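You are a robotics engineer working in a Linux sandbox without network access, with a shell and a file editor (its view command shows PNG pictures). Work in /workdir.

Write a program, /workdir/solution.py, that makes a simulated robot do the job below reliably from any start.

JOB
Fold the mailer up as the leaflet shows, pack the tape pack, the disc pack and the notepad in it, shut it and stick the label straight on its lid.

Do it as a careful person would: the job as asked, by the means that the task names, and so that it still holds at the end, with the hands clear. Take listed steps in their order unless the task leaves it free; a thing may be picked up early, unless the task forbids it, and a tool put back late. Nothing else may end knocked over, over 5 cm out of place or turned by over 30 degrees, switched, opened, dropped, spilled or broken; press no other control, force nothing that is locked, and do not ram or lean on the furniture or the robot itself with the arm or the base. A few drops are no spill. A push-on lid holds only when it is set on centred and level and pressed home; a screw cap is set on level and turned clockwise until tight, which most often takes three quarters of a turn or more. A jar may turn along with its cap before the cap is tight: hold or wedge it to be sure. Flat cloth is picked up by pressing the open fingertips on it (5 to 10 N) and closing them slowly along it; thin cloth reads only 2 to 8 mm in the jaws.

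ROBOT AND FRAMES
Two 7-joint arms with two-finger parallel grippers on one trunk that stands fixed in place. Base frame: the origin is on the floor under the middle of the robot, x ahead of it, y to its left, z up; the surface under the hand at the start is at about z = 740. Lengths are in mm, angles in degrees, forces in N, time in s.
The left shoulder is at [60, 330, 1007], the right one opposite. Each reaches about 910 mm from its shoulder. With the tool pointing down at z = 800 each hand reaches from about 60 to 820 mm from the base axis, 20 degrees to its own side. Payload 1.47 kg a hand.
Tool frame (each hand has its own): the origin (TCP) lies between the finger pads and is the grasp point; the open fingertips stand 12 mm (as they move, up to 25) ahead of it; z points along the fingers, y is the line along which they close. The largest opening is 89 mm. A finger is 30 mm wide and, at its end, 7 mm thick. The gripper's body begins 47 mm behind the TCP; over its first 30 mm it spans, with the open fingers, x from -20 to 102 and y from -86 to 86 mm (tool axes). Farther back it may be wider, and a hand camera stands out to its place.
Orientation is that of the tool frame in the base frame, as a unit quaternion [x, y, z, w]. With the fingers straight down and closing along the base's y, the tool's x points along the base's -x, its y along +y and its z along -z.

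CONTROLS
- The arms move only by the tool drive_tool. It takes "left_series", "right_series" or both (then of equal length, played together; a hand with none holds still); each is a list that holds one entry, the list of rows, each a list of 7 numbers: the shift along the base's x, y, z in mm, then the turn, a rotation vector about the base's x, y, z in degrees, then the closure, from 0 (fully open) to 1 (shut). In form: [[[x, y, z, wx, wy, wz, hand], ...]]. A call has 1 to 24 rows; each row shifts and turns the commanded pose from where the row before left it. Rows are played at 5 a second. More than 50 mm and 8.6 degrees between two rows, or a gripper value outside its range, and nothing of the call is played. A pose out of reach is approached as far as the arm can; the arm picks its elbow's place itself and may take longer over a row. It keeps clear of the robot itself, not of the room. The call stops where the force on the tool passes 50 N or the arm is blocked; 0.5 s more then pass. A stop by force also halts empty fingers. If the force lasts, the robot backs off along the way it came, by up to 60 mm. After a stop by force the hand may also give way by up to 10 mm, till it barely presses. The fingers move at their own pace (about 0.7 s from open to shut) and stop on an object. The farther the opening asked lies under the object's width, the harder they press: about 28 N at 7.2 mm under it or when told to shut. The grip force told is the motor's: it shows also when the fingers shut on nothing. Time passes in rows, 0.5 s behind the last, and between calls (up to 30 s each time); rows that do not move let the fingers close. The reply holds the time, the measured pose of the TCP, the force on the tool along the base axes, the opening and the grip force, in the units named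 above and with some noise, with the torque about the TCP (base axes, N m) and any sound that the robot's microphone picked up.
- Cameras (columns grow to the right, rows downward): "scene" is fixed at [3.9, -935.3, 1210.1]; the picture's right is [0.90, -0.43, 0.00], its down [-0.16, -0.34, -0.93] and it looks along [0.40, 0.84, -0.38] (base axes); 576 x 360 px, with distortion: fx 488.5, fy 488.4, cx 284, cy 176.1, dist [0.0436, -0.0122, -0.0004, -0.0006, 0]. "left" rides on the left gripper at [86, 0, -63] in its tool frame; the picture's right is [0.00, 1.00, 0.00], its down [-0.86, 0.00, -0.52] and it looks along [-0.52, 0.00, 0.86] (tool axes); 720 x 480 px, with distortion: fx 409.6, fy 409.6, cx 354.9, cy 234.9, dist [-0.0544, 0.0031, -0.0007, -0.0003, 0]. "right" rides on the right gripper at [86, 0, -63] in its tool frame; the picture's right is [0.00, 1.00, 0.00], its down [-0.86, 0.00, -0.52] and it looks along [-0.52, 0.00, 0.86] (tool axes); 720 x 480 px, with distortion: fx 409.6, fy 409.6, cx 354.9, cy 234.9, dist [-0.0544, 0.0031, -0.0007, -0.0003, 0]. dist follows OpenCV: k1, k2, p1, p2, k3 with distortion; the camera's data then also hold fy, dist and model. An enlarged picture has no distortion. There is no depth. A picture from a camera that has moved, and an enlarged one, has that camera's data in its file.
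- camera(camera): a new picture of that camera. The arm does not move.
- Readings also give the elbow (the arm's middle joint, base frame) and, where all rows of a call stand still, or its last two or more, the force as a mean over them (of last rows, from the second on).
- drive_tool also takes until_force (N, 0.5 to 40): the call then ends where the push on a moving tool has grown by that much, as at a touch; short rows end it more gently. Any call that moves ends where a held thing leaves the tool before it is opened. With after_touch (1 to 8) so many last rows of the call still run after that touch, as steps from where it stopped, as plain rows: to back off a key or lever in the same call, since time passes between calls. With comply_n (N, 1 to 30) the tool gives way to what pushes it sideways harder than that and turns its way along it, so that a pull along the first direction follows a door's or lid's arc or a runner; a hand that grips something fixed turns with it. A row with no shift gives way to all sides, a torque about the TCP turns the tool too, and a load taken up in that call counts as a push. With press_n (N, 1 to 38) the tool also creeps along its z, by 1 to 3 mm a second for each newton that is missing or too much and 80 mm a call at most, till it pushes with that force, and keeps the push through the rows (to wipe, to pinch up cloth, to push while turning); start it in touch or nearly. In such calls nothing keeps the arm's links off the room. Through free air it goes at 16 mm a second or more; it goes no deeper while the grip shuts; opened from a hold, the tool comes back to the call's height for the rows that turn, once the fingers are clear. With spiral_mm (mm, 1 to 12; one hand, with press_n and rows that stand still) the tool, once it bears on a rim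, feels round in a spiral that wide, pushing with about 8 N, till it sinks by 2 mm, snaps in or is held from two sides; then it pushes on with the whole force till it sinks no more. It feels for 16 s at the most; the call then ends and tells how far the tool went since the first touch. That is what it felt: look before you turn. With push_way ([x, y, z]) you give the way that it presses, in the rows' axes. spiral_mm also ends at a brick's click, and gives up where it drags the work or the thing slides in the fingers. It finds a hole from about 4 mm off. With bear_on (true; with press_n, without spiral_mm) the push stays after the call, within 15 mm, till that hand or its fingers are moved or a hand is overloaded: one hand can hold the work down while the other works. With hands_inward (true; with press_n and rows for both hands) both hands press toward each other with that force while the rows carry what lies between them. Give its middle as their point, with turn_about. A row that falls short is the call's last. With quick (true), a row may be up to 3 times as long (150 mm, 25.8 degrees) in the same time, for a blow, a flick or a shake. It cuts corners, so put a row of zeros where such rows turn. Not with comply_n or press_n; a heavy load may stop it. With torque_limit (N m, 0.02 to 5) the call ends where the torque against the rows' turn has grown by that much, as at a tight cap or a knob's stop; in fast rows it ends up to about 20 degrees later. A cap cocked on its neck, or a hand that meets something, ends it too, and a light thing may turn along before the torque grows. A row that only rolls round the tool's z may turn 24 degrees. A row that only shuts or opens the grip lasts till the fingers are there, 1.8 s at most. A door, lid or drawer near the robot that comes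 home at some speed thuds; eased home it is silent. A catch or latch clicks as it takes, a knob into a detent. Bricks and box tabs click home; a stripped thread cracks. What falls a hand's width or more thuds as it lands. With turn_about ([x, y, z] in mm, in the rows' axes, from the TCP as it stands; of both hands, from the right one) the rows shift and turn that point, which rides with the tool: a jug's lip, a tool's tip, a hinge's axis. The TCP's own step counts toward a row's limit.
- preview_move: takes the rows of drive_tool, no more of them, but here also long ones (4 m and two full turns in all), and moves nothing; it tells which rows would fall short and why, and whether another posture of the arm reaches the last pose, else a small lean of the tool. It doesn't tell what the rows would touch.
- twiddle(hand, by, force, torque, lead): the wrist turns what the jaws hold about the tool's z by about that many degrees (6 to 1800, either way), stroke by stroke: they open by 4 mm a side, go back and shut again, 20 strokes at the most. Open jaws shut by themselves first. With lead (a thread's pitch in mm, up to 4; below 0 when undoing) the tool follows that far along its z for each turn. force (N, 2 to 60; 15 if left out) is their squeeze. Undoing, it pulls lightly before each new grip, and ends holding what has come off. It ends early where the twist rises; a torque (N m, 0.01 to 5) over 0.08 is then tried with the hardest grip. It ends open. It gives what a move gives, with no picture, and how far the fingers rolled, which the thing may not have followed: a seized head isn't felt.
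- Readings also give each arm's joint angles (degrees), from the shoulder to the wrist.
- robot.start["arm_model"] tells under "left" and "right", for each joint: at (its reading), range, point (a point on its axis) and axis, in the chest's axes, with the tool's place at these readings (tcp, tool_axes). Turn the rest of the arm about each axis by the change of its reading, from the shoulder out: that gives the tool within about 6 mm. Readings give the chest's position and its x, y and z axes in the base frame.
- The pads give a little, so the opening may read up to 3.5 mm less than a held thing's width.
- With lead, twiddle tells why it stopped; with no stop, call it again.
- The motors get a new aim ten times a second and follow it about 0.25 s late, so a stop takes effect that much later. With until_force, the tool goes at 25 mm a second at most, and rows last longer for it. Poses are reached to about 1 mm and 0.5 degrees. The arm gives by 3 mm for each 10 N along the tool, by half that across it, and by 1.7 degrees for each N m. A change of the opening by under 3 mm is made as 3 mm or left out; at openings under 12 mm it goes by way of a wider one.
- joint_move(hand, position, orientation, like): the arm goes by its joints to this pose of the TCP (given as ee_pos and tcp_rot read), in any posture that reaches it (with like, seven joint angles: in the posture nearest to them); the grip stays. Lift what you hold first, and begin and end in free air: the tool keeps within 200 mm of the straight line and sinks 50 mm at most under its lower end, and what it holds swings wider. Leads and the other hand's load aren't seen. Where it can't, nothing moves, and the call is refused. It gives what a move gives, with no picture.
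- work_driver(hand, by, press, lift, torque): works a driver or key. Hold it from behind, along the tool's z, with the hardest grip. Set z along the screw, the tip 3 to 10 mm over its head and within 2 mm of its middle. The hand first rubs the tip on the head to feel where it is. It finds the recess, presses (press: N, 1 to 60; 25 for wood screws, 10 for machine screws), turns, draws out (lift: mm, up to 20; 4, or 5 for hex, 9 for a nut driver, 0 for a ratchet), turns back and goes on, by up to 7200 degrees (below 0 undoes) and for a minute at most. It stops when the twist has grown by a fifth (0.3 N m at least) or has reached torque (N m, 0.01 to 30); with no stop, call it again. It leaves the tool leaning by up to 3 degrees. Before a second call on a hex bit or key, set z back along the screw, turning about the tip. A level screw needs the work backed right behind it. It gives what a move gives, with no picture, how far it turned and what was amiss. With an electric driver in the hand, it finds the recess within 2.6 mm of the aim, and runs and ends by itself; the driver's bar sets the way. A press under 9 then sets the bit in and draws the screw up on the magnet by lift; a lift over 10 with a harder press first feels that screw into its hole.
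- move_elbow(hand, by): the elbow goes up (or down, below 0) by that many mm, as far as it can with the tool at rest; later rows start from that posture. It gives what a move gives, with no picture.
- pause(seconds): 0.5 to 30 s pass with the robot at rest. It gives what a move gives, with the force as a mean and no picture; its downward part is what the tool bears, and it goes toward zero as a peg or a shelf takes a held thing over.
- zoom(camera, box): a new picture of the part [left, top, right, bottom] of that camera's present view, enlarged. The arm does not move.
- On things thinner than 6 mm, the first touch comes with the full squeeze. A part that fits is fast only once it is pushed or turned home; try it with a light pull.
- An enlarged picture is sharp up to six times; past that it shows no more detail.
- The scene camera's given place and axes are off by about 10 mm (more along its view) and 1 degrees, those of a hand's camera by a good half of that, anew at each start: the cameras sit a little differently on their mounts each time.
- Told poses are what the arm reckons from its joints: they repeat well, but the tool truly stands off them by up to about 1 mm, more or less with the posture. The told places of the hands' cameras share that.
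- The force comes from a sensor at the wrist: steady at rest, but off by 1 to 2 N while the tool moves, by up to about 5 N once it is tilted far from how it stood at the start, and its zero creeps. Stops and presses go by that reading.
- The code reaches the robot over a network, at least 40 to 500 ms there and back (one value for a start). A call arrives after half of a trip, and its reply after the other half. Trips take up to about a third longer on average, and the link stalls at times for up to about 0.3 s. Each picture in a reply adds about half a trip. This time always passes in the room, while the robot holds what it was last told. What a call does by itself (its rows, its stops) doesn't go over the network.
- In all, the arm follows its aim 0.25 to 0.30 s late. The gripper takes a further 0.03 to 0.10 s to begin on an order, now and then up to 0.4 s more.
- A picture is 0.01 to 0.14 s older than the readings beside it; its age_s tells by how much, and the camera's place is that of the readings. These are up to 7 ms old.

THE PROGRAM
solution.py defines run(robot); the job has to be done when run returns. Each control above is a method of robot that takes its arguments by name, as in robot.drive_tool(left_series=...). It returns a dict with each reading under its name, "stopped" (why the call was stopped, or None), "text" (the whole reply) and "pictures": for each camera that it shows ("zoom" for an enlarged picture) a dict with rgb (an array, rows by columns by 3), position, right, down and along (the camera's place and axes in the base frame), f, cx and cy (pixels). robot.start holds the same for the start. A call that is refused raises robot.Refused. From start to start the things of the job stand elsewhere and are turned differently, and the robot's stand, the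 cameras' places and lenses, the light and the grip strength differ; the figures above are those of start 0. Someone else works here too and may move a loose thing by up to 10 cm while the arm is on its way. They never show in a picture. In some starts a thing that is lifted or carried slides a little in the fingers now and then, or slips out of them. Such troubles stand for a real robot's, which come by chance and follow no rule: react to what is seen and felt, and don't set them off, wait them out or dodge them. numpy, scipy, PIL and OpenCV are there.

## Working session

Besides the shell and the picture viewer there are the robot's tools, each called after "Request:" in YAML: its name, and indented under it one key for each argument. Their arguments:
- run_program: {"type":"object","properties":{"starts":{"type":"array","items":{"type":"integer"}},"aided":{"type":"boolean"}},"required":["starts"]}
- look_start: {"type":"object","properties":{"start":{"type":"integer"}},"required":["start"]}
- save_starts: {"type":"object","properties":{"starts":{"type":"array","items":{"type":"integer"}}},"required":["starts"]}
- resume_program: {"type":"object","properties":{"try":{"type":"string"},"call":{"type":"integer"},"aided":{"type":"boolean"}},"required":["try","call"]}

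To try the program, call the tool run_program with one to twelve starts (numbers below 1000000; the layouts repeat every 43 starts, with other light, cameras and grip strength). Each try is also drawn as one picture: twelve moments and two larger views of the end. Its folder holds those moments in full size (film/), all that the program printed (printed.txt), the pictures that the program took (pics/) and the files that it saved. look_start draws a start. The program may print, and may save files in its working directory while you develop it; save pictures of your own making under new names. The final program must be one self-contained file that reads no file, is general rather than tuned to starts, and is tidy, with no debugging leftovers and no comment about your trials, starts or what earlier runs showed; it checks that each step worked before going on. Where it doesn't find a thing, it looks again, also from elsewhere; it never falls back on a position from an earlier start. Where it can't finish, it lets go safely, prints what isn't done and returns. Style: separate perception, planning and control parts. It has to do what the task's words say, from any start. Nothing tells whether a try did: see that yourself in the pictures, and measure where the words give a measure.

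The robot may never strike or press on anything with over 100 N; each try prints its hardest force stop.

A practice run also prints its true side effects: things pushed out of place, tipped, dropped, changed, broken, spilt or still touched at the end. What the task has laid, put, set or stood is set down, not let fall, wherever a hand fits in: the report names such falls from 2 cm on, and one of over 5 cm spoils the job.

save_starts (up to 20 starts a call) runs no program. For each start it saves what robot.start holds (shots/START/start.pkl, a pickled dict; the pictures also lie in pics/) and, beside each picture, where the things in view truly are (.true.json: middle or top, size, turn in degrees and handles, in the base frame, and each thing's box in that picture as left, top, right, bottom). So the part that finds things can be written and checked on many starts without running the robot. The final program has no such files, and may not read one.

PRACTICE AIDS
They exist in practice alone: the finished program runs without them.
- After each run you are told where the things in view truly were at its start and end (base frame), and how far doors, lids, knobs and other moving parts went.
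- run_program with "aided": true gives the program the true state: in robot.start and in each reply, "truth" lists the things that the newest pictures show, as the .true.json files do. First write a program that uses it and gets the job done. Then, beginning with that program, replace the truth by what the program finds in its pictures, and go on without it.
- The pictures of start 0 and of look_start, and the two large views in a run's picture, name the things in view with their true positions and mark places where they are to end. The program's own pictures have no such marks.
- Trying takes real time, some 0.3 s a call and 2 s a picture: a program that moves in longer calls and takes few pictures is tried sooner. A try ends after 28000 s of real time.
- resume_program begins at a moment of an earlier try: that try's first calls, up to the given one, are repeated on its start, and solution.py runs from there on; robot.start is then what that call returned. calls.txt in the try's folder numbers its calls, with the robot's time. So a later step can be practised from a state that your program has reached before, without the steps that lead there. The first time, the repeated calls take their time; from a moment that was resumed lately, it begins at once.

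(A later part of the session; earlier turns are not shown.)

```bash
cd /workdir; cat src/f_pack.py src/g_shut.py src/h_label.py
```

```text
# ---------------------------------------------------------------- control: packing

class Packer(Work):
    """Stacks the goods in the middle of the mailer, clear of where its wings and flap go in."""

    TIP_HEIGHT, SQUEEZE = 5.5, 3.0
    FLOORS = (MAT, 0)

    @staticmethod
    def lean(thing):
        return 0 if thing is TAPE_PACK else 10

    def seat(self, thing, floor):
        """The pose in which the left hand sets a thing down on this height, and where it comes down from."""
        z = floor + self.TIP_HEIGHT
        if thing is TAPE_PACK:
            seat = self.box.pose(LEFT, (-16, 0, z), 270)
            return seat, seat.shifted(self.box.way(-16, 0, 55))
        seat = self.box.pose(LEFT, (4, 0, z), 0, (-self.lean(thing), 0))
        return seat, seat.shifted(self.box.way(-8, 0, 90 - z))

    def astride(self, thing, place):
        """The pose of the open left hand that grips a thing across its width when it shuts."""
        _, width, height = thing.size
        heading, lean = 315 + wrap(place.heading - 315, 180), self.lean(thing)
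        grip = Pose(place.point(0, 0, self.TIP_HEIGHT - height), heading, (lean * cos(heading), lean * sin(heading)), width)
        return Pose.of_tool(grip.tcp, grip.rotation, width + 24, heading)

    def pick(self, thing):
        """Returns whether the thing is in the left hand. It may be moved at any time, so the hand keeps looking."""
        arms, eyes, width = self.arms, self.eyes, thing.size[1]
        place = eyes.places.get(thing.name) or eyes.search(LEFT, thing, self.FLOORS)
        view = eyes.view(LEFT, self.astride(thing, place).backed(170), TABLE + 170)
        place = eyes.spot(view, thing, place.origin, 130, self.FLOORS) or eyes.search(LEFT, thing, self.FLOORS)
        arms.move(LEFT, raised(LEFT, self.astride(thing, place), TABLE + 130))
        place = eyes.confirm(eyes.view(LEFT, self.astride(thing, place).shifted(0, 0, 35), TABLE), thing)
        if not place:
            return False
        wide = self.astride(thing, place)
        arms.move(LEFT, wide.shifted(0, 0, 20), speed=70)
        if arms.touch(LEFT, wide.tip - arms.aim[LEFT].tip, 4, 25):
            return False
        if abs(arms.jaws(LEFT, width - self.SQUEEZE) - width) > 3.5 or not arms.holds(LEFT):
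            return False
        arms.shift(LEFT, 0, 0, 30, speed=70)
        return arms.holds(LEFT)

    def put(self, thing, floor):
        """Returns whether the thing was still in the hand when it was set down."""
        arms, width = self.arms, thing.size[1]
        seat, above = (pose.but(opening=width - self.SQUEEZE) for pose in self.seat(thing, floor))
        beside = above.but(tip=self.box.point(-60, 80, 130))
        for leg, speed in (([raised(LEFT, arms.aim[LEFT], beside.tip[2]), beside, above.shifted(0, 0, 20)], 150),
                           ([above, seat.shifted(0, 0, 8)], 80)):
            if arms.drive({LEFT: leg}, speed) or not arms.holds(LEFT):
                return False
        arms.touch(LEFT, (0, 0, -14), 2.5)
        arms.jaws(LEFT, width + 10)
        arms.move(LEFT, arms.aim[LEFT].shifted(0, 0, 16), above.but(opening=width + 10), speed=90)
        arms.move(LEFT, beside.but(opening=width + 10))
        return True

    def lies_inside(self, thing, floor):
        view = self.eyes.view(LEFT, overlook(LEFT, self.box.point(-20, 140, 330), 270, 0, self.box.heading), TABLE + 200)
        return self.eyes.spot(view, thing, self.box.origin, 70, (floor,))

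    def pack_thing(self, thing, floor):
        arms = self.arms
        for _ in range(5):
            picked = self.pick(thing)
            if not (picked and self.put(thing, floor)):
                arms.set_down(LEFT)
                arms.shift(LEFT, 0, 0, 60)
            if picked and self.lies_inside(thing, floor):
                return
        raise Failure(f"the {thing.name} could not be packed")

    def pack(self):
        floor = CARD
        for thing in GOODS:
            self.pack_thing(thing, floor)
            floor += thing.size[2]

# ---------------------------------------------------------------- control: shutting the lid

class Closer(Work):
    """Creases the lid's flap and wings and tucks them into the tray."""

    HINGE_Z = WALL + CARD / 2

    def wall_grip(self, hand, opening=0.0):
        """The pose of a hand on the front end of a side wall, leaning away from the lid."""
        return self.box.pose(hand, (-28, SIDE[hand] * 100, 48), 0, (-22, 0), opening)

    def take_wall(self, hand):
        ready = self.wall_grip(hand, 40)
        self.arms.travel(hand, ready.backed(110))
        self.arms.move(hand, ready.backed(50))
        self.arms.move(hand, ready, self.wall_grip(hand), self.wall_grip(hand), speed=80)
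        self.must_hold(hand, "side wall")

    def leave_wall(self, hand):
        self.arms.move(hand, self.wall_grip(hand, 34), speed=40)
        self.arms.move(hand, self.arms.aim[hand].backed(110))

    def flap_grip(self, angle, opening=0.0):
        """The pose of the left hand on the flap when that is folded by this angle."""
        upright = self.box.pose(LEFT, (HALF_DEPTH, 64, 228), 270, (0, 66), opening)
        return upright.turned(self.box.point(HALF_DEPTH, 0, self.HINGE_Z + LID), spin(self.box.way(0, -1, 0), angle))

    def crease_flap(self, top=105, rest=50):
        arms, ready = self.arms, self.flap_grip(0, 60)
        arms.move(LEFT, ready.backed(60).shifted(self.box.way(-120, 60, 0)), ready.backed(60))
        arms.move(LEFT, ready, self.flap_grip(0), self.flap_grip(0), speed=80)
        self.must_hold(LEFT, "lid's flap")
        arms.move(LEFT, *map(self.flap_grip, steps(0, top, 6)), speed=80)
        arms.move(LEFT, *map(self.flap_grip, steps(top, rest, 6)), speed=80)
        arms.move(LEFT, self.flap_grip(rest, 50), speed=40)
        arms.move(LEFT, arms.aim[LEFT].backed(110))
        self.folded({"flap": rest})

    def wing_push(self, hand, angle):
        """The shut fingers on the outside of a wing that is folded by this angle."""
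        side, radius = SIDE[hand], 40
        x = HALF_DEPTH - radius * sin(angle) + np.interp(angle, (0, 90, 150), (14, 0, -6))
        y = 92 + radius * cos(angle) + 10 * sin(angle)
        return self.box.pose(hand, (x, side * y, 116), 270, (np.interp(angle, (30, 140), (0, -28)), side * 52))

    def crease_wing(self, hand, top=163):
        arms = self.arms
        start = self.wing_push(hand, 0).shifted(self.box.way(16, 0, 0))
        arms.move(hand, start.backed(70), start)
        arms.move(hand, *[self.wing_push(hand, angle) for angle in steps(0, top, 8)], speed=70)
        arms.wait(8)
        arms.move(hand, *[self.wing_push(hand, angle) for angle in steps(top, 70, 10)], speed=70)
        arms.move(hand, arms.aim[hand].backed(70))
        self.folded({f"{hand} wing": 93})

    def on_lid(self, lid):
        """The point on the lid's outside that the rear finger bears on."""
        radius = LID - 62
        return vec(HALF_DEPTH - radius * sin(lid) + 2 * cos(lid), 0, self.HINGE_Z + radius * cos(lid) + 2 * sin(lid))

    def on_flap(self, lid, flap):
        """The point on the flap's outside that the front finger bears on."""
        edge = vec(HALF_DEPTH - LID * sin(lid), 0, self.HINGE_Z + LID * cos(lid))
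        return edge + 46 * vec(-sin(lid + flap), 0, cos(lid + flap)) + 2 * vec(cos(lid + flap), 0, sin(lid + flap))

    def cage(self, lid, flap=122):
        """The right hand astride lid and flap, which keeps the flap folded well under."""
        front, rear = self.on_flap(lid, flap), self.on_lid(lid)
        span = rear - front
        lean = np.degrees(np.arctan2(-span[2], span[0]))
        return self.box.pose(RIGHT, (front + rear) / 2, 270, (lean, 0), np.linalg.norm(span))

    def tuck_path(self):
        """The right hand's way in three legs: fold the flap under, bring it into the tray, lay the lid down."""
        box, last = self.box, self.cage(62)
        lean = box.local(box.origin + vec(*last.lean, 0))[0]
        fold = [box.pad_pose(RIGHT, self.on_flap(max(flap - 70, 0) / 8, flap), (1, 0, 0), 270, (22, 0), 62)
                for flap in steps(30, 112, 8)]
        lower = [self.cage(lid) for lid in steps(12, 62, 4)]
        lay = [box.pad_pose(RIGHT, self.on_lid(lid), (-1, 0, 0), 270, (np.interp(lid, (62, 76), (lean, 0)), 0),
                            np.interp(lid, (62, 76), (last.opening, 68))) for lid in steps(62, 90, 3)]
        return fold, lower, lay

    def crease_flap_and_wings(self):
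        arms = self.arms
        self.eyes.check_mailer(LEFT, ("lid",))
        arms.travel(LEFT, self.box.pose(LEFT, (-60, 240, 240), 270))
        self.take_wall(RIGHT)
        if not self.folds.get("flap"):
            self.crease_flap()
        self.crease_wing(LEFT)
        self.leave_wall(RIGHT)
        arms.move(RIGHT, self.box.pose(RIGHT, (-60, -240, 240), 270))
        arms.move(LEFT, self.box.pose(LEFT, (-80, 200, 200), 0))
        self.take_wall(LEFT)
        self.crease_wing(RIGHT)
        self.leave_wall(LEFT)
        arms.park(LEFT)
        self.eyes.check_mailer(RIGHT, ("lid", "flap"))

    def tuck_in(self):
        self.crease_flap_and_wings()
        arms = self.arms
        fold, lower, lay = self.tuck_path()
        arms.travel(RIGHT, fold[0].shifted(0, 0, 40))
        arms.move(RIGHT, *fold, speed=60)
        arms.move(RIGHT, *lower, *lay, speed=50)
        arms.move(RIGHT, arms.aim[RIGHT].shifted(0, 0, 50).but(opening=80), speed=60)
        self.folded({"lid": 78, "flap": 100})
        self.eyes.check_mailer(RIGHT, ("lid",))
        if self.folds["lid"] < 62:
            raise Failure("the lid's flap did not go into the mailer")

    def shut(self):
        arms = self.arms
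        self.insist(self.tuck_in, ("lid", "flap"))
        for force in (10, 14, 18):
            arms.move(RIGHT, self.box.pose(RIGHT, (-40, 0, 130), 180, opening=70))
            arms.move(RIGHT, self.box.pose(RIGHT, (-40, 0, 80), 180, opening=70), speed=30)
            arms.press(RIGHT, [arms.aim[RIGHT]] * 10, (0, 0, -1), force)
            arms.shift(RIGHT, 0, 0, 40, speed=40)
            self.folded({"lid": 86, "flap": 90})
            self.eyes.check_mailer(RIGHT, ("lid",))
            if self.folds["lid"] > 87:
                self.folded({"lid": 91})
                return
        raise Failure("the lid does not stay shut")


# ---------------------------------------------------------------- control: the label

class Labeller(Work):
    """Peels the label off its feeder by a corner and lays it on the lid.

    A label's frame here has x toward the top of its print.
    """

    SLANT = 65
    LID_TOP = 75
    HANGS, HANGS_TURNED = (7.0, 3.0, 40), 3.0

    def grip(self, label, opening=0.0):
        """The right hand, lying level, on the label's overhanging right corner."""
        return label.pose(RIGHT, (-49, -37, 1.5), 270 - self.SLANT, vec(cos(self.SLANT), sin(self.SLANT)) * -87, opening)

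    def find(self):
        """The label's frame on its feeder, as seen from close above."""
        eyes = self.eyes
        place = eyes.places[LABEL.name]
        for _ in range(3):
            view = eyes.view(RIGHT, overlook(RIGHT, place.point(42, 90, 220), 270 - self.SLANT, 0, place.heading + 90))
            if seen := eyes.spot(view, LABEL, place.origin, 40, (FEEDER,)):
                return Frame(seen.origin, seen.heading + 90)
            place = eyes.search(RIGHT, LABEL, (FEEDER,))
        raise Failure("the label was not found")

    def approach(self):
        """Bring the level hand before the label, and again if that is moved meanwhile. Returns the label's frame."""
        arms, eyes, before = self.arms, self.eyes, None
        for _ in range(3):
            label = self.find()
            ready = self.grip(label, 18).backed(35)
            arms.jaws(RIGHT, 18)
            if not arms.swing(RIGHT, ready.shifted(0, 0, 170), arms.HAND_LEVEL):
                arms.move(RIGHT, ready.shifted(0, 0, 170))
            arms.move(RIGHT, ready.shifted(0, 0, 60))
            unmoved = before and np.linalg.norm(before.origin - label.origin) < 5
            if unmoved or eyes.glimpse(eyes.view(RIGHT), LABEL, eyes.places[LABEL.name], 14, 1):
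                arms.move(RIGHT, ready)
                return label
            before = label
            self.withdraw()
        raise Failure("the label does not stay in its place")

    def withdraw(self):
        """Take the level hand up and point it down again."""
        self.arms.move(RIGHT, raised(RIGHT, self.arms.aim[RIGHT], TABLE + 240))
        self.arms.swing(RIGHT, Frame((450, -420, self.arms.CLEAR), 0).pose(RIGHT, (0, 0, 0), 270 - self.SLANT))

    def peel(self):
        arms, label = self.arms, self.approach()
        grip = self.grip(label)
        arms.move(RIGHT, self.grip(label, 18), speed=40)
        arms.move(RIGHT, grip, grip, grip)
        path = []
        for z in steps(2, 40, 2):
            ahead = z * z / 60 if z < 20 else 6.7 + 0.6 * (z - 20)
            path.append(grip.shifted(label.way(0.9 * ahead, 0.4 * ahead, z)))
        arms.move(RIGHT, *path, speed=20)
        arms.shift(RIGHT, 0, 0, 60, speed=50)

    @property
    def goal(self):
        return Frame(self.box.point(0, -20, self.LID_TOP), self.box.heading)

    def laying(self, goal, height):
        """The right hand at this height over the lid, such that the drooping label unrolls onto a goal."""
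        grip, slack = self.grip(goal), min(height / 52, 1) ** 2
        dip = spin(goal.way(-0.7, 0.7, 0), np.interp(height, (13, 50), (15, 0)))
        return grip.turned(grip.tip, dip).shifted(goal.way(11 * slack, 8 * slack, height))

    def fetch(self):
        """Bring the label over the lid. Returns the goal to aim at, which allows for how it hangs in the fingers."""
        arms, eyes, goal = self.arms, self.eyes, self.goal
        hanging = Frame(goal.point(*self.HANGS), goal.heading - 90 + self.HANGS_TURNED)
        for _ in range(3):
            self.peel()
            arms.move(RIGHT, self.laying(goal, 100), speed=100)
            arms.move(RIGHT, self.laying(goal, 70), speed=50)
            view = eyes.view(LEFT, overlook(LEFT, goal.point(10, 30, 290), 90, 25, goal.heading))
            if seen := eyes.glimpse(view, LABEL, hanging, 30, 20):
                aim = Frame(hanging.origin, goal.heading - wrap(seen.heading - hanging.heading))
                return Frame(aim.point(-goal.local(seen.origin)), aim.heading)
            arms.park(LEFT)
            self.withdraw()
        raise Failure("the label did not come off its feeder")

    def dabber(self, x, y, height):
        return self.goal.pose(LEFT, (x, y, height), 225, (6, 6))

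    def lay(self):
        """Lay the label down, and hold it there while the right hand draws its finger out from under the glue."""
        arms, aim = self.arms, self.fetch()
        arms.move(RIGHT, *[self.laying(aim, height) for height in steps(70, 13, 4)], speed=25)
        arms.move(LEFT, self.dabber(28, 42, 92), self.dabber(8, 12, 12))
        arms.touch(LEFT, (0, 0, -20))
        arms.bear(LEFT, 16)
        arms.move(RIGHT, arms.aim[RIGHT].but(opening=14).shifted(0, 0, 7), speed=25)
        arms.shift(RIGHT, aim.way(-29, -29, 0), speed=20)
        arms.ease_off(LEFT)
        arms.move(RIGHT, arms.aim[RIGHT].backed(30).shifted(0, 0, 80))
        arms.park(RIGHT)

    def press_on(self):
        for x, y in ((0, -32), (-32, -32), (-32, 0), (-32, 32), (0, 32), (32, 32), (32, 0), (32, -32)):
            self.arms.move(LEFT, self.dabber(x, y, 22), self.dabber(x, y, 8), speed=120)
            self.arms.touch(LEFT, (0, 0, -16), 5, 25)
            self.arms.move(LEFT, self.dabber(x, y, 22), speed=120)
        view = self.eyes.view(LEFT, overlook(LEFT, self.goal.point(0, 0, 260), 180, CAMERA_TILT, self.box.heading))
        self.arms.park(LEFT)
        label = self.eyes.spot(view, LABEL, self.goal.origin, 60, (self.LID_TOP,))
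        if not label:
            raise Failure("the label is not to be seen on the lid")
        if abs(wrap(label.heading + 90 - self.box.heading)) > 5:
            raise Failure("the label sticks askew")
```

```bash
cd /workdir; cat src/c_sight.py; cat dev/exp.py; ls dev runs | head -100
```

```text
# ---------------------------------------------------------------- perception

class View:
    """A hand camera's picture without distortion.

    mount corrects the told place of the camera: a shift in mm and a turn in degrees, in the camera's axes.
    """

    def __init__(self, picture, hand, mount, opening):
        self.hand, self.mount = hand, mount
        self.lens = np.array([[picture["f"], 0, picture["cx"]], [0, picture["fy"], picture["cy"]], [0, 0, 1]])
        self.told = np.array(picture["position"]), np.array([picture[axis] for axis in ("right", "down", "along")])
        self.rgb = cv2.undistort(picture["rgb"], self.lens, np.array(picture["dist"])).astype(np.float32)
        self.blurred = {}
        self.clear = np.ones(self.rgb.shape[:2], np.uint8)
        for side in SIDE.values():
            finger = [(x, side * y, z) for x in (-19, 19)
                      for y, z in ((opening / 2 - 2, reach(opening) + 3), (opening / 2 + 12, reach(opening) + 3),
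                                   (opening / 2 - 2, -25), (opening / 2 + 24, -25))]
            seen = (np.array(finger) - CAMERA_PLACE) @ CAMERA_AXES.T @ self.lens.T
            cv2.fillConvexPoly(self.clear, cv2.convexHull((seen[:, :2] / seen[:, 2:]).astype(np.int32)), 0)

    def camera(self, mount=None):
        """The camera's position and its axes as rows."""
        mount = self.mount if mount is None else mount
        position, axes = self.told
        return position + mount[:3] @ axes, cv2.Rodrigues(np.radians(mount[3:]))[0] @ axes

    def pixels(self, points, mount=None):
        position, axes = self.camera(mount)
        seen = (points - position) @ axes.T @ self.lens.T
        return seen[..., :2] / np.maximum(seen[..., 2:], 5)

    def points(self, pixels, height):
        """Where the lines of sight through pixels meet a level plane."""
        position, axes = self.camera()
        rays = np.c_[pixels, np.ones(len(pixels))] @ np.linalg.inv(self.lens).T @ axes
        return position + rays * ((height - position[2]) / np.minimum(rays[:, 2:], -0.05))

    def sample(self, image, pixels):
        pixels = pixels.astype(np.float32)
        return cv2.remap(image, pixels[..., 0], pixels[..., 1], cv2.INTER_LINEAR)

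    def plan(self, frame, half, pitch):
        """The level plane round a frame's origin as a picture, and which of it is seen.

        It reaches half pixels of pitch mm to each side, with x along the columns and y along the rows.
        """
        position, axes = self.camera()
        plane = np.c_[frame.way(pitch, 0, 0), frame.way(0, pitch, 0), frame.point(-half * pitch, -half * pitch, 0) - position]
        blur = round(0.4 * pitch * self.lens[0, 0] / np.linalg.norm(frame.origin - position), 1)
        if blur not in self.blurred:
            self.blurred[blur] = cv2.GaussianBlur(self.rgb, (0, 0), blur) if blur > 0.3 else self.rgb
        rgb, seen = (cv2.warpPerspective(image, self.lens @ axes @ plane, (2 * half + 1,) * 2,
                                         flags=cv2.INTER_LINEAR | cv2.WARP_INVERSE_MAP)
                     for image in (self.blurred[blur], self.clear))
        steps_x, steps_y = np.meshgrid(*[np.arange(2 * half + 1)] * 2, sparse=True)
        depth = axes[2] @ plane
        return rgb, (seen > 0) & (depth[0] * steps_x + depth[1] * steps_y + depth[2] > 0)


def tints(rgb):
    """Red against green, green against blue, and brightness. The first two change little with the light."""
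    red, green, blue = np.moveaxis(rgb + 4, -1, 0)
    return np.log(red / green), np.log(green / blue), rgb.max(-1)


def is_card(rgb):
    red, _, bright = tints(rgb)
    return (red > 0.6) & (bright > 30)


def is_table(rgb):
    """Which pixels look like the wood that fills most of a picture."""
    red, yellow, bright = tints(rgb)
    wood = (red > 0.05) & (red < 0.4) & (yellow > 0.15) & (bright > 90)
    if not wood.any():
        return wood
    paler = np.where(bright > 250, 0.13, 0.08)
    return (red < 0.6) & (yellow > np.median(yellow[wood]) - paler) & (bright > 0.72 * np.median(bright[wood]))


def largest_patch(mask):
    count, labels, stats, _ = cv2.connectedComponentsWithStats(mask.astype(np.uint8))
    return labels == 1 + np.argmax(stats[1:, cv2.CC_STAT_AREA]) if count > 1 else mask


def rim(outline, pitch=6):
    """Points along an outline, each with its neighbour 1 mm on."""
    corners = np.array(outline, float)
    points = []
    for start, end in zip(corners, np.roll(corners, -1, 0)):
        length = np.linalg.norm(end - start)
        for along in np.arange(min(pitch, length) / 2, length - 1, pitch):
            points.append([start + (end - start) * (along + ahead) / length for ahead in (0, 1)])
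    return np.array(points)


def both_faces(flat):
    """Flat points on the card's underside and on its upper side, along a new first axis."""
    flat = np.asarray(flat, float)
    return np.stack([np.concatenate([flat, np.full(flat.shape[:-1] + (1,), z)], -1) for z in (0, CARD)])


CORNERS = {name: both_faces(panel[3]) for name, panel in PANELS.items()}
RIMS = {name: both_faces(rim(panel[3])) for name, panel in PANELS.items()}


class Mailer:
    """The mailer's frame and fold angles, and how much of its outline the pictures bore out."""

    def __init__(self, frame, folds, agreement=0.0):
        self.frame, self.folds, self.agreement = frame, dict(folds), agreement

    def changed(self, change, free):
        """The mailer shifted by x and y, turned, and with the free folds bent further."""
        frame = Frame(self.frame.origin + (*change[:2], 0), self.frame.heading + change[2])
        return Mailer(frame, {**self.folds, **{name: self.folds.get(name, 0) + by for name, by in zip(free, change[3:])}})

    def placed(self, parts):
        """Points of each panel, given flat, in the base frame."""
        turn, placed = about_z(self.frame.heading).as_matrix(), placements(self.folds)
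        return [points @ (turn @ placed[name][0]).T + turn @ placed[name][1] + self.frame.origin
                for name, points in parts.items()]

    def silhouette(self, view, mount=None, scale=1.0):
        drawn = np.zeros((int(view.rgb.shape[0] * scale), int(view.rgb.shape[1] * scale)), np.uint8)
        for faces in self.placed(CORNERS):
            for face in view.pixels(faces, mount):
                cv2.fillPoly(drawn, [np.clip(((face + 0.5) * scale - 0.5) * 8, -1e5, 1e5).astype(np.int32)], 1, shift=3)
        return drawn


def match_silhouette(views, guess, free=(), headings=(0,)):
    """The mailer near a guess whose silhouette best covers the red in the pictures."""
    scale = 0.25
    shrunk = [[cv2.resize(mask.astype(np.float32), None, fx=scale, fy=scale, interpolation=cv2.INTER_AREA)
               for mask in (is_card(view.rgb) & (view.clear > 0), view.clear & (view.rgb.max(-1) > 55))]
              for view in views]

    def cover(change):
        mailer = guess.changed(change, free)
        return sum(((2 * red - known) * mailer.silhouette(view, scale=scale)).sum()
                   for view, (red, known) in zip(views, shrunk))

    def climb(change, strides):
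        best = cover(change)
        for stride in strides:
            for _ in range(8):
                before = best
                for step in np.diag([1, 1, 0.4] + [0.8] * len(free)) * stride:
                    for trial in (change + step, change - step):
                        if (score := cover(trial)) > best:
                            best, change = score, trial
                if best == before:
                    break
        return best, change

    starts = [climb(vec(0, 0, heading, *[0] * len(free)), (32, 16)) for heading in headings]
    return guess.changed(climb(max(starts, key=lambda start: start[0])[1], (8, 4, 2))[1], free)


def outline_edges(view, mailer, mount, span):
    """Look across the mailer's outline for the edge of the red, up to span pixels either way.

    Returns the rim points that could be judged (face and index), their outward normals in the picture,
    and how far along these the edge lies from the picture's origin (NaN where there is none).
    """
    pixels = view.pixels(np.concatenate(mailer.placed(RIMS), 1), mount)
    along = pixels[1, :, 1] - pixels[1, :, 0]
    length = np.linalg.norm(along, axis=1, keepdims=True)
    index = np.tile(np.flatnonzero(length > 0.35), 2)
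    normal = (along[:, ::-1] * (1, -1) / np.maximum(length, 1e-6))[index]
    normal[len(index) // 2:] *= -1
    face = np.argmax((pixels[:, index, 0] * normal).sum(-1), 0)
    place = pixels[face, index, 0]

    def across(image, offsets):
        return view.sample(image, place[:, None] + normal[:, None] * np.array(offsets)[:, None])

    drawn = mailer.silhouette(view, mount).astype(np.float32)
    keep = (across(drawn, (2.5, 4, 6)).max(1) < 0.3) & (across(drawn, (-2.5, -4)).min(1) > 0.7)
    keep &= (across(view.clear, (-6, 0, 6)).min(1) > 0) & (across(view.rgb, (-4, 4)).max(-1).min(1) > 55)
    if not keep.any():
        return face[keep], index[keep], normal[keep], np.zeros(0)
    face, index, normal, place = face[keep], index[keep], normal[keep], place[keep]
    offsets = np.arange(-span - 3, span + 4)
    profile = np.clip(tints(across(view.rgb, offsets))[0], 0.3, 0.85)
    drop = profile[:, :-6] - profile[:, 6:]
    nearest = np.argmax(drop * (1 - 0.4 * abs(offsets[3:-3]) / span), 1)
    window = np.take_along_axis(profile, nearest[:, None] + np.arange(7), 1)
    falls = np.maximum(window[:, :-1] - window[:, 1:], 0)
    offset = nearest - span + falls @ np.arange(-2.5, 3) / np.maximum(falls.sum(1), 1e-6)
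    return face, index, normal, np.where(drop.max(1) > 0.3, (place * normal).sum(1) + offset, np.nan)


def fit_outline(views, guess, free=(), calibrate=()):
    """Refine a guess of the mailer on the edges in the pictures, and with it the mounts of the named cameras.

    Returns the mailer and the mounts.
    """
    count = 3 + len(free)
    spread = vec(30, 30, 10, *[15] * len(free), *[5, 5, 5, 0.6, 0.6, 0.6] * len(calibrate))
    values = np.zeros(len(spread))

    def unpack(values):
        mounts = {view.hand: view.mount for view in views}
        mounts.update({hand: values[count + 6 * k:count + 6 * k + 6] for k, hand in enumerate(calibrate)})
        return guess.changed(values[:count], free), mounts

    def misses(values):
        mailer, mounts = unpack(values)
        points = np.concatenate(mailer.placed(RIMS), 1)[:, :, 0]
        return np.concatenate([(view.pixels(points[face, index], mounts[view.hand]) * normal).sum(1) - edge
                               for view, (face, index, normal, edge) in zip(views, edges)])

    for span in (18, 12, 8, 5, 4, 4):
        mailer, mounts = unpack(values)
        edges = [outline_edges(view, mailer, mounts[view.hand], span) for view in views]
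        miss = misses(values)
        found = np.isfinite(miss)
        if found.sum() < 25:
            return guess.changed(np.zeros(count), free), mounts
        slopes = np.stack([(misses(values + step) - miss)[found] / step.sum() for step in np.diag(spread / 100)], 1)
        change = np.zeros(len(values))
        for _ in range(6):
            weight = 0.2 / (1 + ((miss[found] + slopes @ change) / (span / 5)) ** 2)
            change = -np.linalg.solve((slopes.T * weight) @ slopes + np.diag(spread ** -2),
                                      (slopes.T * weight) @ miss[found] + values / spread ** 2)
        values = values + change
    mailer, mounts = unpack(values)
    mailer.agreement = float(np.mean(np.nan_to_num(abs(misses(values)), nan=99) < 2.5))
    return mailer, mounts


def find_blank(views):
    """The flat mailer, wherever it lies in the pictures, or None."""
    patches = [largest_patch(is_card(view.rgb)) for view in views]
    view, patch = max(zip(views, patches), key=lambda pair: pair[1].sum())
    if patch.sum() < 5000:
        return None
    middle = view.points(np.argwhere(patch)[::20, ::-1], TABLE).mean(0)
    guess = match_silhouette(views, Mailer(Frame(middle, 0), {}), headings=range(-180, 180, 30))
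    blank = fit_outline(views, guess)[0]
    return blank if blank.agreement > 0.3 else None


AGAINST_GLARE = vec((1, -1, 0), (0.5, 0.5, -1), (0.25, 0.25, 0.25))


def sketch(thing, pitch):
    """A thing's top as its print would look in a plan."""
    fine = 4 / pitch
    half = (np.array(thing.size[:2]) / 2 / pitch - 0.5).astype(int)
    x, y = np.meshgrid(*[(np.arange(8 * count + 4) - 4 * count - 1.5) / fine for count in half])
    drawn = np.full(x.shape + (3,), thing.ground, np.float32)
    for shade, *shape in thing.marks:
        if len(shape) == 3:
            drawn[np.hypot(x - shape[0], y - shape[1]) < shape[2]] = shade
        else:
            drawn[(x > shape[0]) & (x < shape[1]) & (y > shape[2]) & (y < shape[3])] = shade
    return cv2.GaussianBlur(cv2.resize(drawn, tuple(map(int, 2 * half + 1)), interpolation=cv2.INTER_AREA), (0, 0), 0.6)


def match_print(view, frame, drawn, leeway, pitch):
    """Slide a sketch round a frame's origin. Returns its best likeness, from 0 to 1, and its frame there."""
    slide, rows, columns = int(leeway / pitch), drawn.shape[0] // 2, drawn.shape[1] // 2
    half = slide + max(rows, columns)
    rgb, seen = view.plan(frame, half, pitch)
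    part = np.s_[half - slide - rows:half + slide + rows + 1, half - slide - columns:half + slide + columns + 1]
    likeness = cv2.matchTemplate(cv2.transform(rgb[part], AGAINST_GLARE), cv2.transform(drawn, AGAINST_GLARE),
                                 cv2.TM_CCOEFF_NORMED)
    inner = np.s_[half - slide:half + slide + 1, half - slide:half + slide + 1]
    box = drawn.shape[1::-1]
    spread = cv2.blur(rgb[..., 1] ** 2, box) - cv2.blur(rgb[..., 1], box) ** 2
    likeness *= ((cv2.blur(seen.astype(np.float32), box) > 0.85) & (spread > 150))[inner]
    y, x = np.unravel_index(likeness.argmax(), likeness.shape)
    return float(likeness.max()), Frame(frame.point((x - slide) * pitch, (y - slide) * pitch, 0), frame.heading)


def match_edges(view, frame, size, leeway, pitch):
    """Slide a rectangle round a frame's origin. Returns how well edges bear it out, from 0 to 1, and its frame."""
    half_x, half_y = (int(round(length / 2 / pitch)) for length in size[:2])
    slide = int(leeway / pitch)
    half = max(half_x, half_y) + slide + 3
    rgb, seen = view.plan(frame, half, pitch)
    logs = cv2.GaussianBlur(np.log(rgb + 10), (0, 0), 1)
    seen = cv2.erode(seen.astype(np.uint8), np.ones((5, 5))).astype(np.float32)
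    score = 1
    for across, side, places in (((1, 0), (1, 2 * half_y + 1), ((half_x, 0), (-half_x, 0))),
                                 ((0, 1), (2 * half_x + 1, 1), ((0, half_y), (0, -half_y)))):
        edges = np.tanh(abs(cv2.Sobel(logs, cv2.CV_32F, *across)).sum(-1) / (4 * pitch))
        strength = np.maximum(cv2.blur(edges * seen, side), 0) / np.maximum(cv2.blur(seen, side), 0.7)
        for x, y in places:
            score = score * strength[half + y - slide:half + y + slide + 1, half + x - slide:half + x + slide + 1] ** 0.25
    y, x = np.unravel_index(score.argmax(), score.shape)
    return float(score.max()), Frame(frame.point((x - slide) * pitch, (y - slide) * pitch, 0), frame.heading)


def best(matches):
    return max(matches, key=lambda match: match[0])


def turns(frame, widest, step):
    return [Frame(frame.origin, frame.heading + turn) for turn in steps(-widest, widest, step)]


def confirm_thing(view, thing, frame):
    """Settle the frame of a thing's top on its edges. Returns how sure the find is, from 0 to 1, and that frame."""
    frame = best(match_edges(view, turned, thing.size, 4, 1) for turned in turns(frame, 6, 1.5))[1]
    edges, frame = best(match_edges(view, turned, thing.size, 1.5, 0.5) for turned in turns(frame, 1.5, 0.5))
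    return match_print(view, frame, sketch(thing, 1.5), 1.5, 1.5)[0] * min(edges / 0.45, 1), frame


def find_thing(view, thing, near, radius):
    """Look for a thing whose top lies as high as the point near and within radius of it.

    Returns how sure the find is, from 0 to 1, and the frame of its top, with x the way that its print reads.
    """
    rough, fine = sketch(thing, 3), sketch(thing, 1.5)
    matches = [match_print(view, frame, rough, radius, 3) for frame in turns(Frame(near, 0), 175, 10)]
    finds, tried = [], []
    for _, frame in sorted(matches, key=lambda match: -match[0]):
        if len(tried) < 6 and all(np.linalg.norm(frame.point(30, 0, 0) - other) > 15 for other in tried):
            tried.append(frame.point(30, 0, 0))
            turned = best(match_print(view, turned, fine, 8, 1.5) for turned in turns(frame, 16, 2))[1]
            finds += [confirm_thing(view, thing, guess) for guess in (frame, turned)]
    return best(finds)


def taken_places(views, frame, half, pitch):
    """A plan of the table, true where the pictures show something other than its bare top or the mailer."""
    seen = bare = 0
    for view in views:
        rgb, shown = view.plan(frame, half, pitch)
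        seen, bare = seen + shown, bare + (shown & (is_table(rgb) | is_card(rgb)))
    closed = cv2.morphologyEx((bare < 0.35 * seen).astype(np.uint8), cv2.MORPH_CLOSE, np.ones((3, 3)))
    return cv2.morphologyEx(closed, cv2.MORPH_OPEN, np.ones((5, 5))) > 0
def run(robot): X(robot).go()
dev:
__pycache__
build.py
drv.py
exp.py
geo.py
grip.py
hooks.py
hooks_old.py
ik.py
layouts.py
lib.py
mont.py
phases.py
rect.py
rep.py
see.py
sub.py
t1.py
t2.py
truth.py

runs:
004_start0
005_start0
006_start5
007_start5
008_start5
009_start5
010_start5
011_start5
012_start5
013_start5
014_start5
015_start5
016_start5
017_start5
018_start5
019_start5
020_start5
021_start5
022_start5
023_start5
024_start5
025_start5
026_start5
027_start5
028_start5
029_start5
030_start5
031_start5
032_start5
033_start5
034_start5
035_start5
036_start5
037_start5
038_start5
039_start5
040_start5
041_start5
042_start5
043_start5
044_start5
045_start5
046_start5
047_start5
048_start5
049_start5
050_start5
051_start1
051_start16
051_start23
051_start28
051_start4
052_start23
053_start1
053_start28
054_start1
054_start15
054_start22
054_start28
055_start28
056_start28
057_start44
057_start45
057_start58
057_start59
057_start65
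057_start79
058_start44
058_start58
058_start65
058_start79
```

```bash
cd /workdir; cat dev/hooks.py dev/rep.py dev/see.py; sed -n 30,75p runs/058_start79/log.txt | cut -c1-330
```

```text
import sys,traceback; sys.path.insert(0,'/workdir/dev')
from drv import *
KINDS={k.__name__:k for k in (Pose,Frame,Mailer,Site)}
def plain(o):
    if type(o).__name__ in KINDS: return ('#',type(o).__name__,plain(vars(o)))
    return {k:plain(v) for k,v in o.items()} if isinstance(o,dict) else o
def unplain(o):
    if isinstance(o,tuple) and len(o)==3 and isinstance(o[0],str) and o[0]=='#':
        r=object.__new__(KINDS[o[1]]); r.__dict__.update(unplain(o[2])); return r
    return {k:unplain(v) for k,v in o.items()} if isinstance(o,dict) else o
I=lambda v:','.join('%.0f'%(c+1e-3) for c in v).replace('-0','0')
TN={'front':'front wall','back':'back wall','lid':'lid','flap':'tuck flap','left wing':'left lid wing','right wing':'right lid wing'}
class X:
    """dev context: logs to log.txt, keeps looks, checkpoints after each step"""
    def __init__(s,robot,resume=None,truth=False):
        s.d=Dev(robot); s.log=open('log.txt','w',buffering=1); s.d.log=s.log; s.arms=a=Arms(s.d); s.eyes=e=Eyes(a); s.site=None; s.last={}; s.ms=''; s.next=0; s.use_truth=truth
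        s.cam={k:v for k,v in robot.start['pictures']['scene'].items() if k!='rgb'} if 'scene' in robot.start.get('pictures',{}) else None
        if resume:
            st=pickle.load(open(glob.glob(f'/workdir/runs/{resume[0]}*/ck_{resume[1]}.pkl')[0],'rb')); T=st.pop('T'); st=unplain(st)
            s.d.n=st['n']; s.d.T={**T,**s.d.T}; a.aim=st['aim']; a.bearing=st['bearing']; e.mounts,e.mailer,e.places=st['mounts'],st['mailer'],st['places']; s.site=st['site']; s.next=st['next']; s.cam=st['cam']
        call,view,fit,spot=a.call,e.view,e.fit_mailer,e.spot
        def who():
            fr=sys._getframe(2)
            while fr.f_locals.get('self') in(a,e) or fr.f_code.co_name in('hold_down','hover','traced','kept','fitted','spotted','<listcomp>','<genexpr>'): fr=fr.f_back
            return fr.f_code.co_name[:12]
        def traced(control,**k):
            r=call(control,**k)
            if control in('drive_tool','joint_move','pause','move_elbow'): s.st(who()+{'joint_move':'*','move_elbow':'^'}.get(control,''),[h for h in SIDE if h+'_series' in k or k.get('hand')==h])
            return r
        def kept(hand,pose=None,clear=Arms.CLEAR):
            if pose: a.travel(hand,pose,clear)
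            p=a.call('camera',camera=hand)['pictures'][hand]
            pickle.dump(dict(pic=p,hand=hand,tag=who(),T=s.d.T,seen=s.d.seen,mounts=e.mounts,mailer=plain(e.mailer),reading={k:v for k,v in a.reading.items() if k not in('pictures','truth')}),open('look_%03d_%s.pkl'%(s.d.n,who()),'wb'))
            return View(p,hand,e.mounts[hand],a.width(hand))
        def fitted(v,free=(),*r,**k):
            m=fit(v,free,*r,**k); T=s.d.T; t=s.true_frame()
            if t:
                s.say(s.d.n,'SEE',who(),'ag %.2f'%m.agreement,'err',m.frame.local(t.origin)[:2],'%.1f'%wrap(t.heading-m.frame.heading),'moved',I(e.mailer.frame.local(m.frame.origin)[:2]),*['%s %.0f/%.0f'%(n,m.folds[n],T.get('mailer '+TN[n],{}).get('now',-99)) for n in free if n in TN])
                if s.use_truth: m=Mailer(t,{**e.mailer.folds,**{n:T['mailer '+TN[n]]['now'] for n in free if 'mailer '+TN[n] in T}},1)
            else: s.say(s.d.n,'SEE',who(),'ag %.2f'%m.agreement,'moved',I(e.mailer.frame.local(m.frame.origin)[:2]),*['%s %.0f'%(n,m.folds[n]) for n in free])
            return m
        def spotted(v,thing,*r):
            p=spot(v,thing,*r); t=s.d.T.get(thing.name)
            s.say(s.d.n,'SPOT',who(),thing.name,p and ((p.origin[:2]-t['centre'][:2],'%.1f'%wrap(p.heading-t['yaw'])) if t else (I(e.mailer.frame.local(p.origin)),'%.1f'%wrap(p.heading-e.mailer.frame.heading))))
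            return p
        def confirmed(v,thing):
            sure,p=confirm_thing(v,thing,e.places[thing.name]); s.say(s.d.n,'CONF',thing.name,'%.2f'%sure,e.places[thing.name].local(p.origin)[:2]); return conf(v,thing)
        conf=e.confirm; gl=e.glimpse
        def glimpsed(v,thing,f,*r):
            p=gl(v,thing,f,*r); s.say(s.d.n,'GLIMPSE',p and (f.local(p.origin)[:2],'%.1f'%wrap(p.heading-f.heading))); return p
        e.glimpse=glimpsed
        lg=a.let_go
        def letgo(h): s.say(s.d.n,'RETRY',h,sys.exc_info()[1]); lg(h)
        a.let_go=letgo
        a.call,e.view,e.fit_mailer,e.spot,e.confirm=traced,kept,fitted,spotted,confirmed
    def say(s,*t): print(*t,file=s.log)
    @property
    def M(s): return s.eyes.mailer.frame if s.eyes.mailer else Frame((0,0,740),0)
    def ck(s,tag):
        e=s.eyes; pickle.dump(dict(T=s.d.T,**plain(dict(n=s.d.n,aim=s.arms.aim,bearing=s.arms.bearing,mounts=e.mounts,mailer=e.mailer,places=e.places,site=s.site,next=s.next,cam=s.cam))),open(f'ck_{tag}.pkl','wb')); s.say('CK',tag,s.d.n,'t',s.arms.reading['time'],'box',I(s.M.origin[:2]),'%.0f'%s.M.heading)
    def true_frame(s):
        m=s.d.T.get('mailer'); return m and Frame((m['centre'][0],m['centre'][1],740),m['yaw']+90)
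    def st(s,tag='',hands=(LEFT,RIGHT)):
        a=s.arms; M=s.M; m=s.d.T.get('mailer'); new=[]
        hs=' '.join(f"{h[0].upper()}({I(M.local(a.measured(h).tip))})F({I(about_z(-M.heading).apply(a.force(h)))})w{a.width(h):.1f}g{a.reading[h+'_grasp_force']:.0f} E({I(a.reading[h+'_elbow'])})J({I(a.reading[h+'_joint angles'])})" for h in hands)
        ms=f"M({I(M.local(m['centre']))}) {m['yaw']+90-M.heading:.0f} t{m['tilt']}" if m else ''
        an=dict(re.split('[=?]',t) for t in angles(s.d).split())
        for k in {**s.last,**an}:
            v=float(an.get(k,0))
            if abs(v-s.last.get(k,0))>=2: new.append('%s=%.0f'%(k,v)); s.last[k]=v
        if ms==s.ms: ms=''
        else: s.ms=ms
        s.say(f"{s.d.n} {tag} {hs} {' '.join(new)} {ms}")
    def snap(s,tag='',size=260,at=(0,0,60)):
        c=s.cam; v=s.M.point(at)-c['position']; z=v@c['along']; u=c['cx']+c['f']*(v@c['right'])/z; w=c['cy']+c['f']*(v@c['down'])/z; r=min(size*c['f']/z,287)
        u=np.clip(u,r,576-r); w=np.clip(w,r*.625,360-r*.625)
        s.save(s.arms.call('zoom',camera='scene',box=[int(u-r),int(w-r*.625),int(u+r),int(w+r*.625)])['pictures']['zoom']['rgb'],tag)
    def hand(s,h,tag=''): s.save(s.arms.call('camera',camera=h)['pictures'][h]['rgb'],tag)
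    def save(s,im,tag):
        im=cv2.resize(np.ascontiguousarray(im[...,::-1]),(576,360),interpolation=cv2.INTER_AREA); cv2.putText(im,f'{s.d.n} {tag}',(4,18),0,.6,(0,255,255),2)
        s.d.k+=1; cv2.imwrite('dbg_%02d.png'%s.d.k,im)
    def go(s,last=99):
        try:
            if not s.site: s.site=take_stock(s.arms,s.eyes); s.say('mounts',s.eyes.mounts,'ag',s.eyes.mailer.agreement); s.ck('0')
            for k,step in list(enumerate(sum(job(s.arms,s.eyes,s.site),())))[s.next:last]:
                s.say('==',step.__name__); step(); s.next=k+1; s.ck(str(k+1))
            print('DONE',s.next); return True
        except Exception as err:
            tb=traceback.extract_tb(err.__traceback__); print('FAILED',s.d.n,type(err).__name__,err,[f.name for f in tb][1:]); s.say('FAILED',err,traceback.format_exc() if not isinstance(err,Failure) else ''); s.snap('fail',200)
import sys,glob,re,numpy as np
# summary of runs: rep.py 057
for d in sorted(glob.glob(f'/workdir/runs/{sys.argv[1]}_*')):
    L=open(d+'/log.txt').read().split('\n'); ag=[];err=[];fr=[];out=[]
    for l in L:
        if ' SEE ' in l:
            ag.append(float(re.search(r'ag (\S+)',l)[1])); m=re.search(r'err \[(.*?)\] (\S+)',l)
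            if m: err.append(np.hypot(*map(float,m[1].split())))
            mv=re.search(r'moved (\S+),(\S+)',l)
            if ag[-1]<.62 or (m and err[-1]>3.5) or np.hypot(float(mv[1]),float(mv[2]))>8: out.append(l)
            fr+=re.findall(r'(?:front|back|wing|lid) (\d\d+(?:/\d+)?)',l)
        elif '>>' in l and 'click' not in l and 'until' not in l and 'touch' not in l or 'FAIL' in l or 'RETRY' in l or 'None' in l and 'take_stock' not in l: out.append(l)
        elif 'CONF' in l and float(re.search(r' (-?\d\.\d\d) ',l)[1])<.55: out.append(l)
    E=[(int(m[2]),int(m[3]),l.split()[0]+l.split()[1]) for l in L for m in [re.search(r' L\(.*?E\((-?\d+),(-?\d+),(\d+)\)',l)] if m]
    if E: out.append('L elbow max y %s'%(max(E),)+' '+' '.join(l.split('GLIMPSE')[1].replace('array','') for l in L if 'GLIMPSE' in l))
    print(d[-12:].split('_')[-1],'ag>=%.2f err<=%.1f'%(min(ag,default=0),max(err,default=0)),' '.join(fr),'|',[l for l in L if 'SPOT press_on' in l][-1:] and [l for l in L if 'SPOT press_on' in l][-1][-32:],'|',[l for l in L if l.startswith('CK')][-1:])
    for l in out[:12]: print('    ',l.strip()[:170])
import sys,pickle,glob,time; sys.path.insert(0,'/workdir/dev')
for _f in sorted(glob.glob('/workdir/src/*.py')): exec(open(_f).read())
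np.set_printoptions(precision=1,suppress=True,linewidth=200)
def looks(run,pat=''):
    return [pickle.load(open(f,'rb')) for f in sorted(glob.glob(f'/workdir/runs/{run}/look_*{pat}*.pkl'))]
def mk(d,mounts=None):
    h=d['hand']; return View(d['pic'],h,(mounts or d.get('mounts') or {}).get(h,np.zeros(6)),d['reading'][h+'_grip_width'])
def draw(v,m=None,rects=(),text=''):
    im=np.ascontiguousarray(v.rgb[...,::-1].astype(np.uint8)); im[v.clear==0]//=2
    if m is not None:
        for faces in m.placed(CORNERS): cv2.polylines(im,[np.clip(v.pixels(faces[1])*8,-1e5,1e5).astype(np.int32)],True,(255,255,0),1,cv2.LINE_AA,3)
    for F,sz in rects:
        P=np.array([F.point(a*sz[0]/2,b*sz[1]/2,0) for a,b in((1,1),(1,-1),(-1,-1),(-1,1))]); cv2.polylines(im,[(v.pixels(P)*8).astype(np.int32)],True,(255,0,255),1,cv2.LINE_AA,3)
    cv2.putText(im,text,(6,24),0,.8,(0,255,255),2)
    return im
def sheet(ims,n=3,k=.75):
    ims=list(ims)
    while len(ims)%n: ims.append(ims[0]*0)
    cv2.imwrite('/workdir/v/m.png',cv2.resize(np.vstack([np.hstack(ims[i:i+n]) for i in range(0,len(ims),n)]),None,fx=k,fy=k,interpolation=cv2.INTER_AREA))
CK 0 28 t 44.6 box 462,2 -7
== take_up_front_wall
29 lift_front_w R(-31,-91,300)F(0,0,0)w88.7g0 E(58,-312,1304)J(12,-9,20,112,3,77,-128)  M(-1,1,1) 0 t0
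30 lift_front_w R(-119,-28,300)F(0,0,1)w43.6g0 E(9,-308,1299)J(10,-17,36,116,5,74,-38)  
31 lift_front_w R(-118,-28,159)F(0,0,0)w43.6g0 E(43,-299,1303)J(11,-10,39,134,2,51,-34)  
32 lift_front_w L(33,6,299)F(1,-1,0)w6.8g0 E(232,283,1245)J(8,27,24,69,14,97,56)  
33 lift_front_w L(41,-27,300)F(1,-1,0)w0.0g23 E(252,265,1225)J(13,33,23,61,16,99,72)  
34 lift_front_w L(43,-28,67)F(1,-1,0)w0.0g23 E(278,260,1198)J(13,41,20,87,15,68,61)  
35 lift_front_w L(43,-28,67)F(0,-1,0)w0.0g22 E(277,260,1198)J(13,41,20,87,15,68,61) R(-119,-28,160)F(0,0,0)w43.6g0 E(42,-300,1303)J(11,-10,39,134,2,51,-34)  
36 SEE lift_front_w ag 1.00 err [-1.6  1.2] 0.5 moved 0,0
37 lift_front_w L(41,-28,57)F(1,-1,0)w0.0g23 E(279,260,1196)J(13,41,20,88,15,66,60) R(-119,-28,49)F(0,0,0)w43.6g0 E(127,-284,1293)J(10,7,40,140,-18,33,-17)  
38 SEE lift_front_w ag 0.93 err [-2.   1.3] 0.6 moved 1,-1
39 lift_front_w L(42,-28,16)F(1,-1,0)w0.0g22 E(291,254,1179)J(14,45,19,88,15,63,59) R(-118,-28,9)F(0,0,0)w43.6g0 E(165,-275,1280)J(13,15,35,140,-29,28,-9)  
40 SEE lift_front_w ag 0.00 err [-1.3  0.7] 0.4 moved 0,0
40 RETRY left the mailer is not where it was
41 letgo L(42,-28,17)F(0,-1,0)w20.0g0 E(291,254,1179)J(14,45,19,88,15,63,59)  
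42 letgo L(70,-1,87)F(1,-1,-1)w20.0g0 E(287,266,1189)J(12,43,19,80,14,75,59)  
43 letgo L(71,-2,299)F(0,-1,0)w20.0g0 E(276,259,1199)J(14,40,20,49,15,105,70)  
44 letgo L(-65,412,300)F(0,0,0)w20.0g0 E(33,325,1303)J(-12,-15,-1,117,0,79,25)  
44 RETRY right the mailer is not where it was
45 letgo R(-118,-28,9)F(0,0,0)w63.5g0 E(165,-275,1280)J(13,14,35,140,-29,28,-9)  
46 letgo R(-127,-27,92)F(0,0,0)w63.5g0 E(85,-290,1301)J(9,-1,42,140,-7,38,-26)  
47 letgo R(-127,-28,300)F(0,0,0)w63.5g0 E(2,-307,1298)J(9,-19,37,117,7,74,-39)  
48 letgo R(42,-419,300)F(0,0,0)w63.5g0 E(31,-333,1303)J(-6,-15,-6,118,-1,78,-94)  
49 insist L(9,115,325)F(1,0,0)w88.7g0 E(105,306,1300)J(-3,0,30,99,0,81,109)  
50 SEE insist ag 1.00 err [-0.6 -0.1] 0.5 moved -1,1 front -0/0
51 insist L(-65,411,300)F(0,0,0)w88.7g0 E(35,322,1303)J(-15,-15,2,119,1,77,32)  M(-1,0,1) 0 t0
52 lift_front_w R(-118,-30,300)F(0,0,0)w44.5g0 E(10,-308,1300)J(10,-17,36,116,5,75,-38)  
53 lift_front_w R(-119,-29,159)F(0,0,0)w44.5g0 E(41,-297,1302)J(8,-10,42,134,2,51,-34)  
54 lift_front_w L(42,-28,301)F(0,-1,0)w0.0g22 E(253,264,1223)J(13,34,23,60,15,100,73)  
55 lift_front_w L(42,-28,65)F(1,-1,0)w0.0g21 E(280,265,1197)J(12,41,22,88,14,68,61)  
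56 lift_front_w L(42,-28,68)F(1,-1,0)w0.0g22 E(279,265,1198)J(11,41,22,88,14,68,61) R(-118,-28,159)F(1,0,0)w44.5g0 E(41,-298,1302)J(8,-10,42,134,3,51,-35)  
57 SEE lift_front_w ag 1.00 err [-1.7  0.9] 0.5 moved 1,-1
58 lift_front_w L(42,-27,57)F(1,-1,0)w0.0g21 E(282,265,1195)J(12,41,22,88,14,66,61) R(-119,-28,48)F(0,0,0)w44.5g0 E(129,-285,1293)J(8,7,42,140,-19,33,-17)  
59 SEE lift_front_w ag 0.97 err [-2.1  1.8] 0.6 moved 2,-2
60 lift_front_w L(42,-29,17)F(1,-1,0)w0.0g21 E(293,259,1178)J(12,45,21,89,13,62,59) R(-118,-28,10)F(0,0,0)w44.5g0 E(166,-276,1280)J(11,15,37,140,-30,28,-8)  
61 SEE lift_front_w ag 0.00 err [-0.6 -0.1] 0.5 moved 0,0
61 RETRY left the mailer is not where it was
62 letgo L(42,-29,17)F(1,-1,0)w20.0g0 E(293,260,1178)J(12,45,21,89,13,62,59)  
63 letgo L(71,-1,85)F(0,-1,0)w20.0g0 E(288,270,1189)J(10,43,21,80,13,74,60)  
64 letgo L(71,-1,299)F(1,-1,0)w20.0g0 E(275,262,1201)J(13,40,22,50,14,104,70)  
65 letgo L(-66,411,301)F(1,0,0)w20.0g0 E(34,319,1303)J(-17,-15,4,117,1,79,24)  
65 RETRY right the mailer is not where it was
66 letgo R(-118,-27,10)F(0,0,0)w64.4g0 E(167,-276,1280)J(12,15,37,140,-30,28,-8)  
67 letgo R(-128,-28,93)F(0,0,0)w64.4g0 E(84,-290,1301)J(8,-2,45,140,-7,39,-25)  
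68 letgo R(-127,-28,300)F(0,0,0)w64.4g0 E(1,-305,1298)J(8,-19,39,117,7,74,-39)  
```

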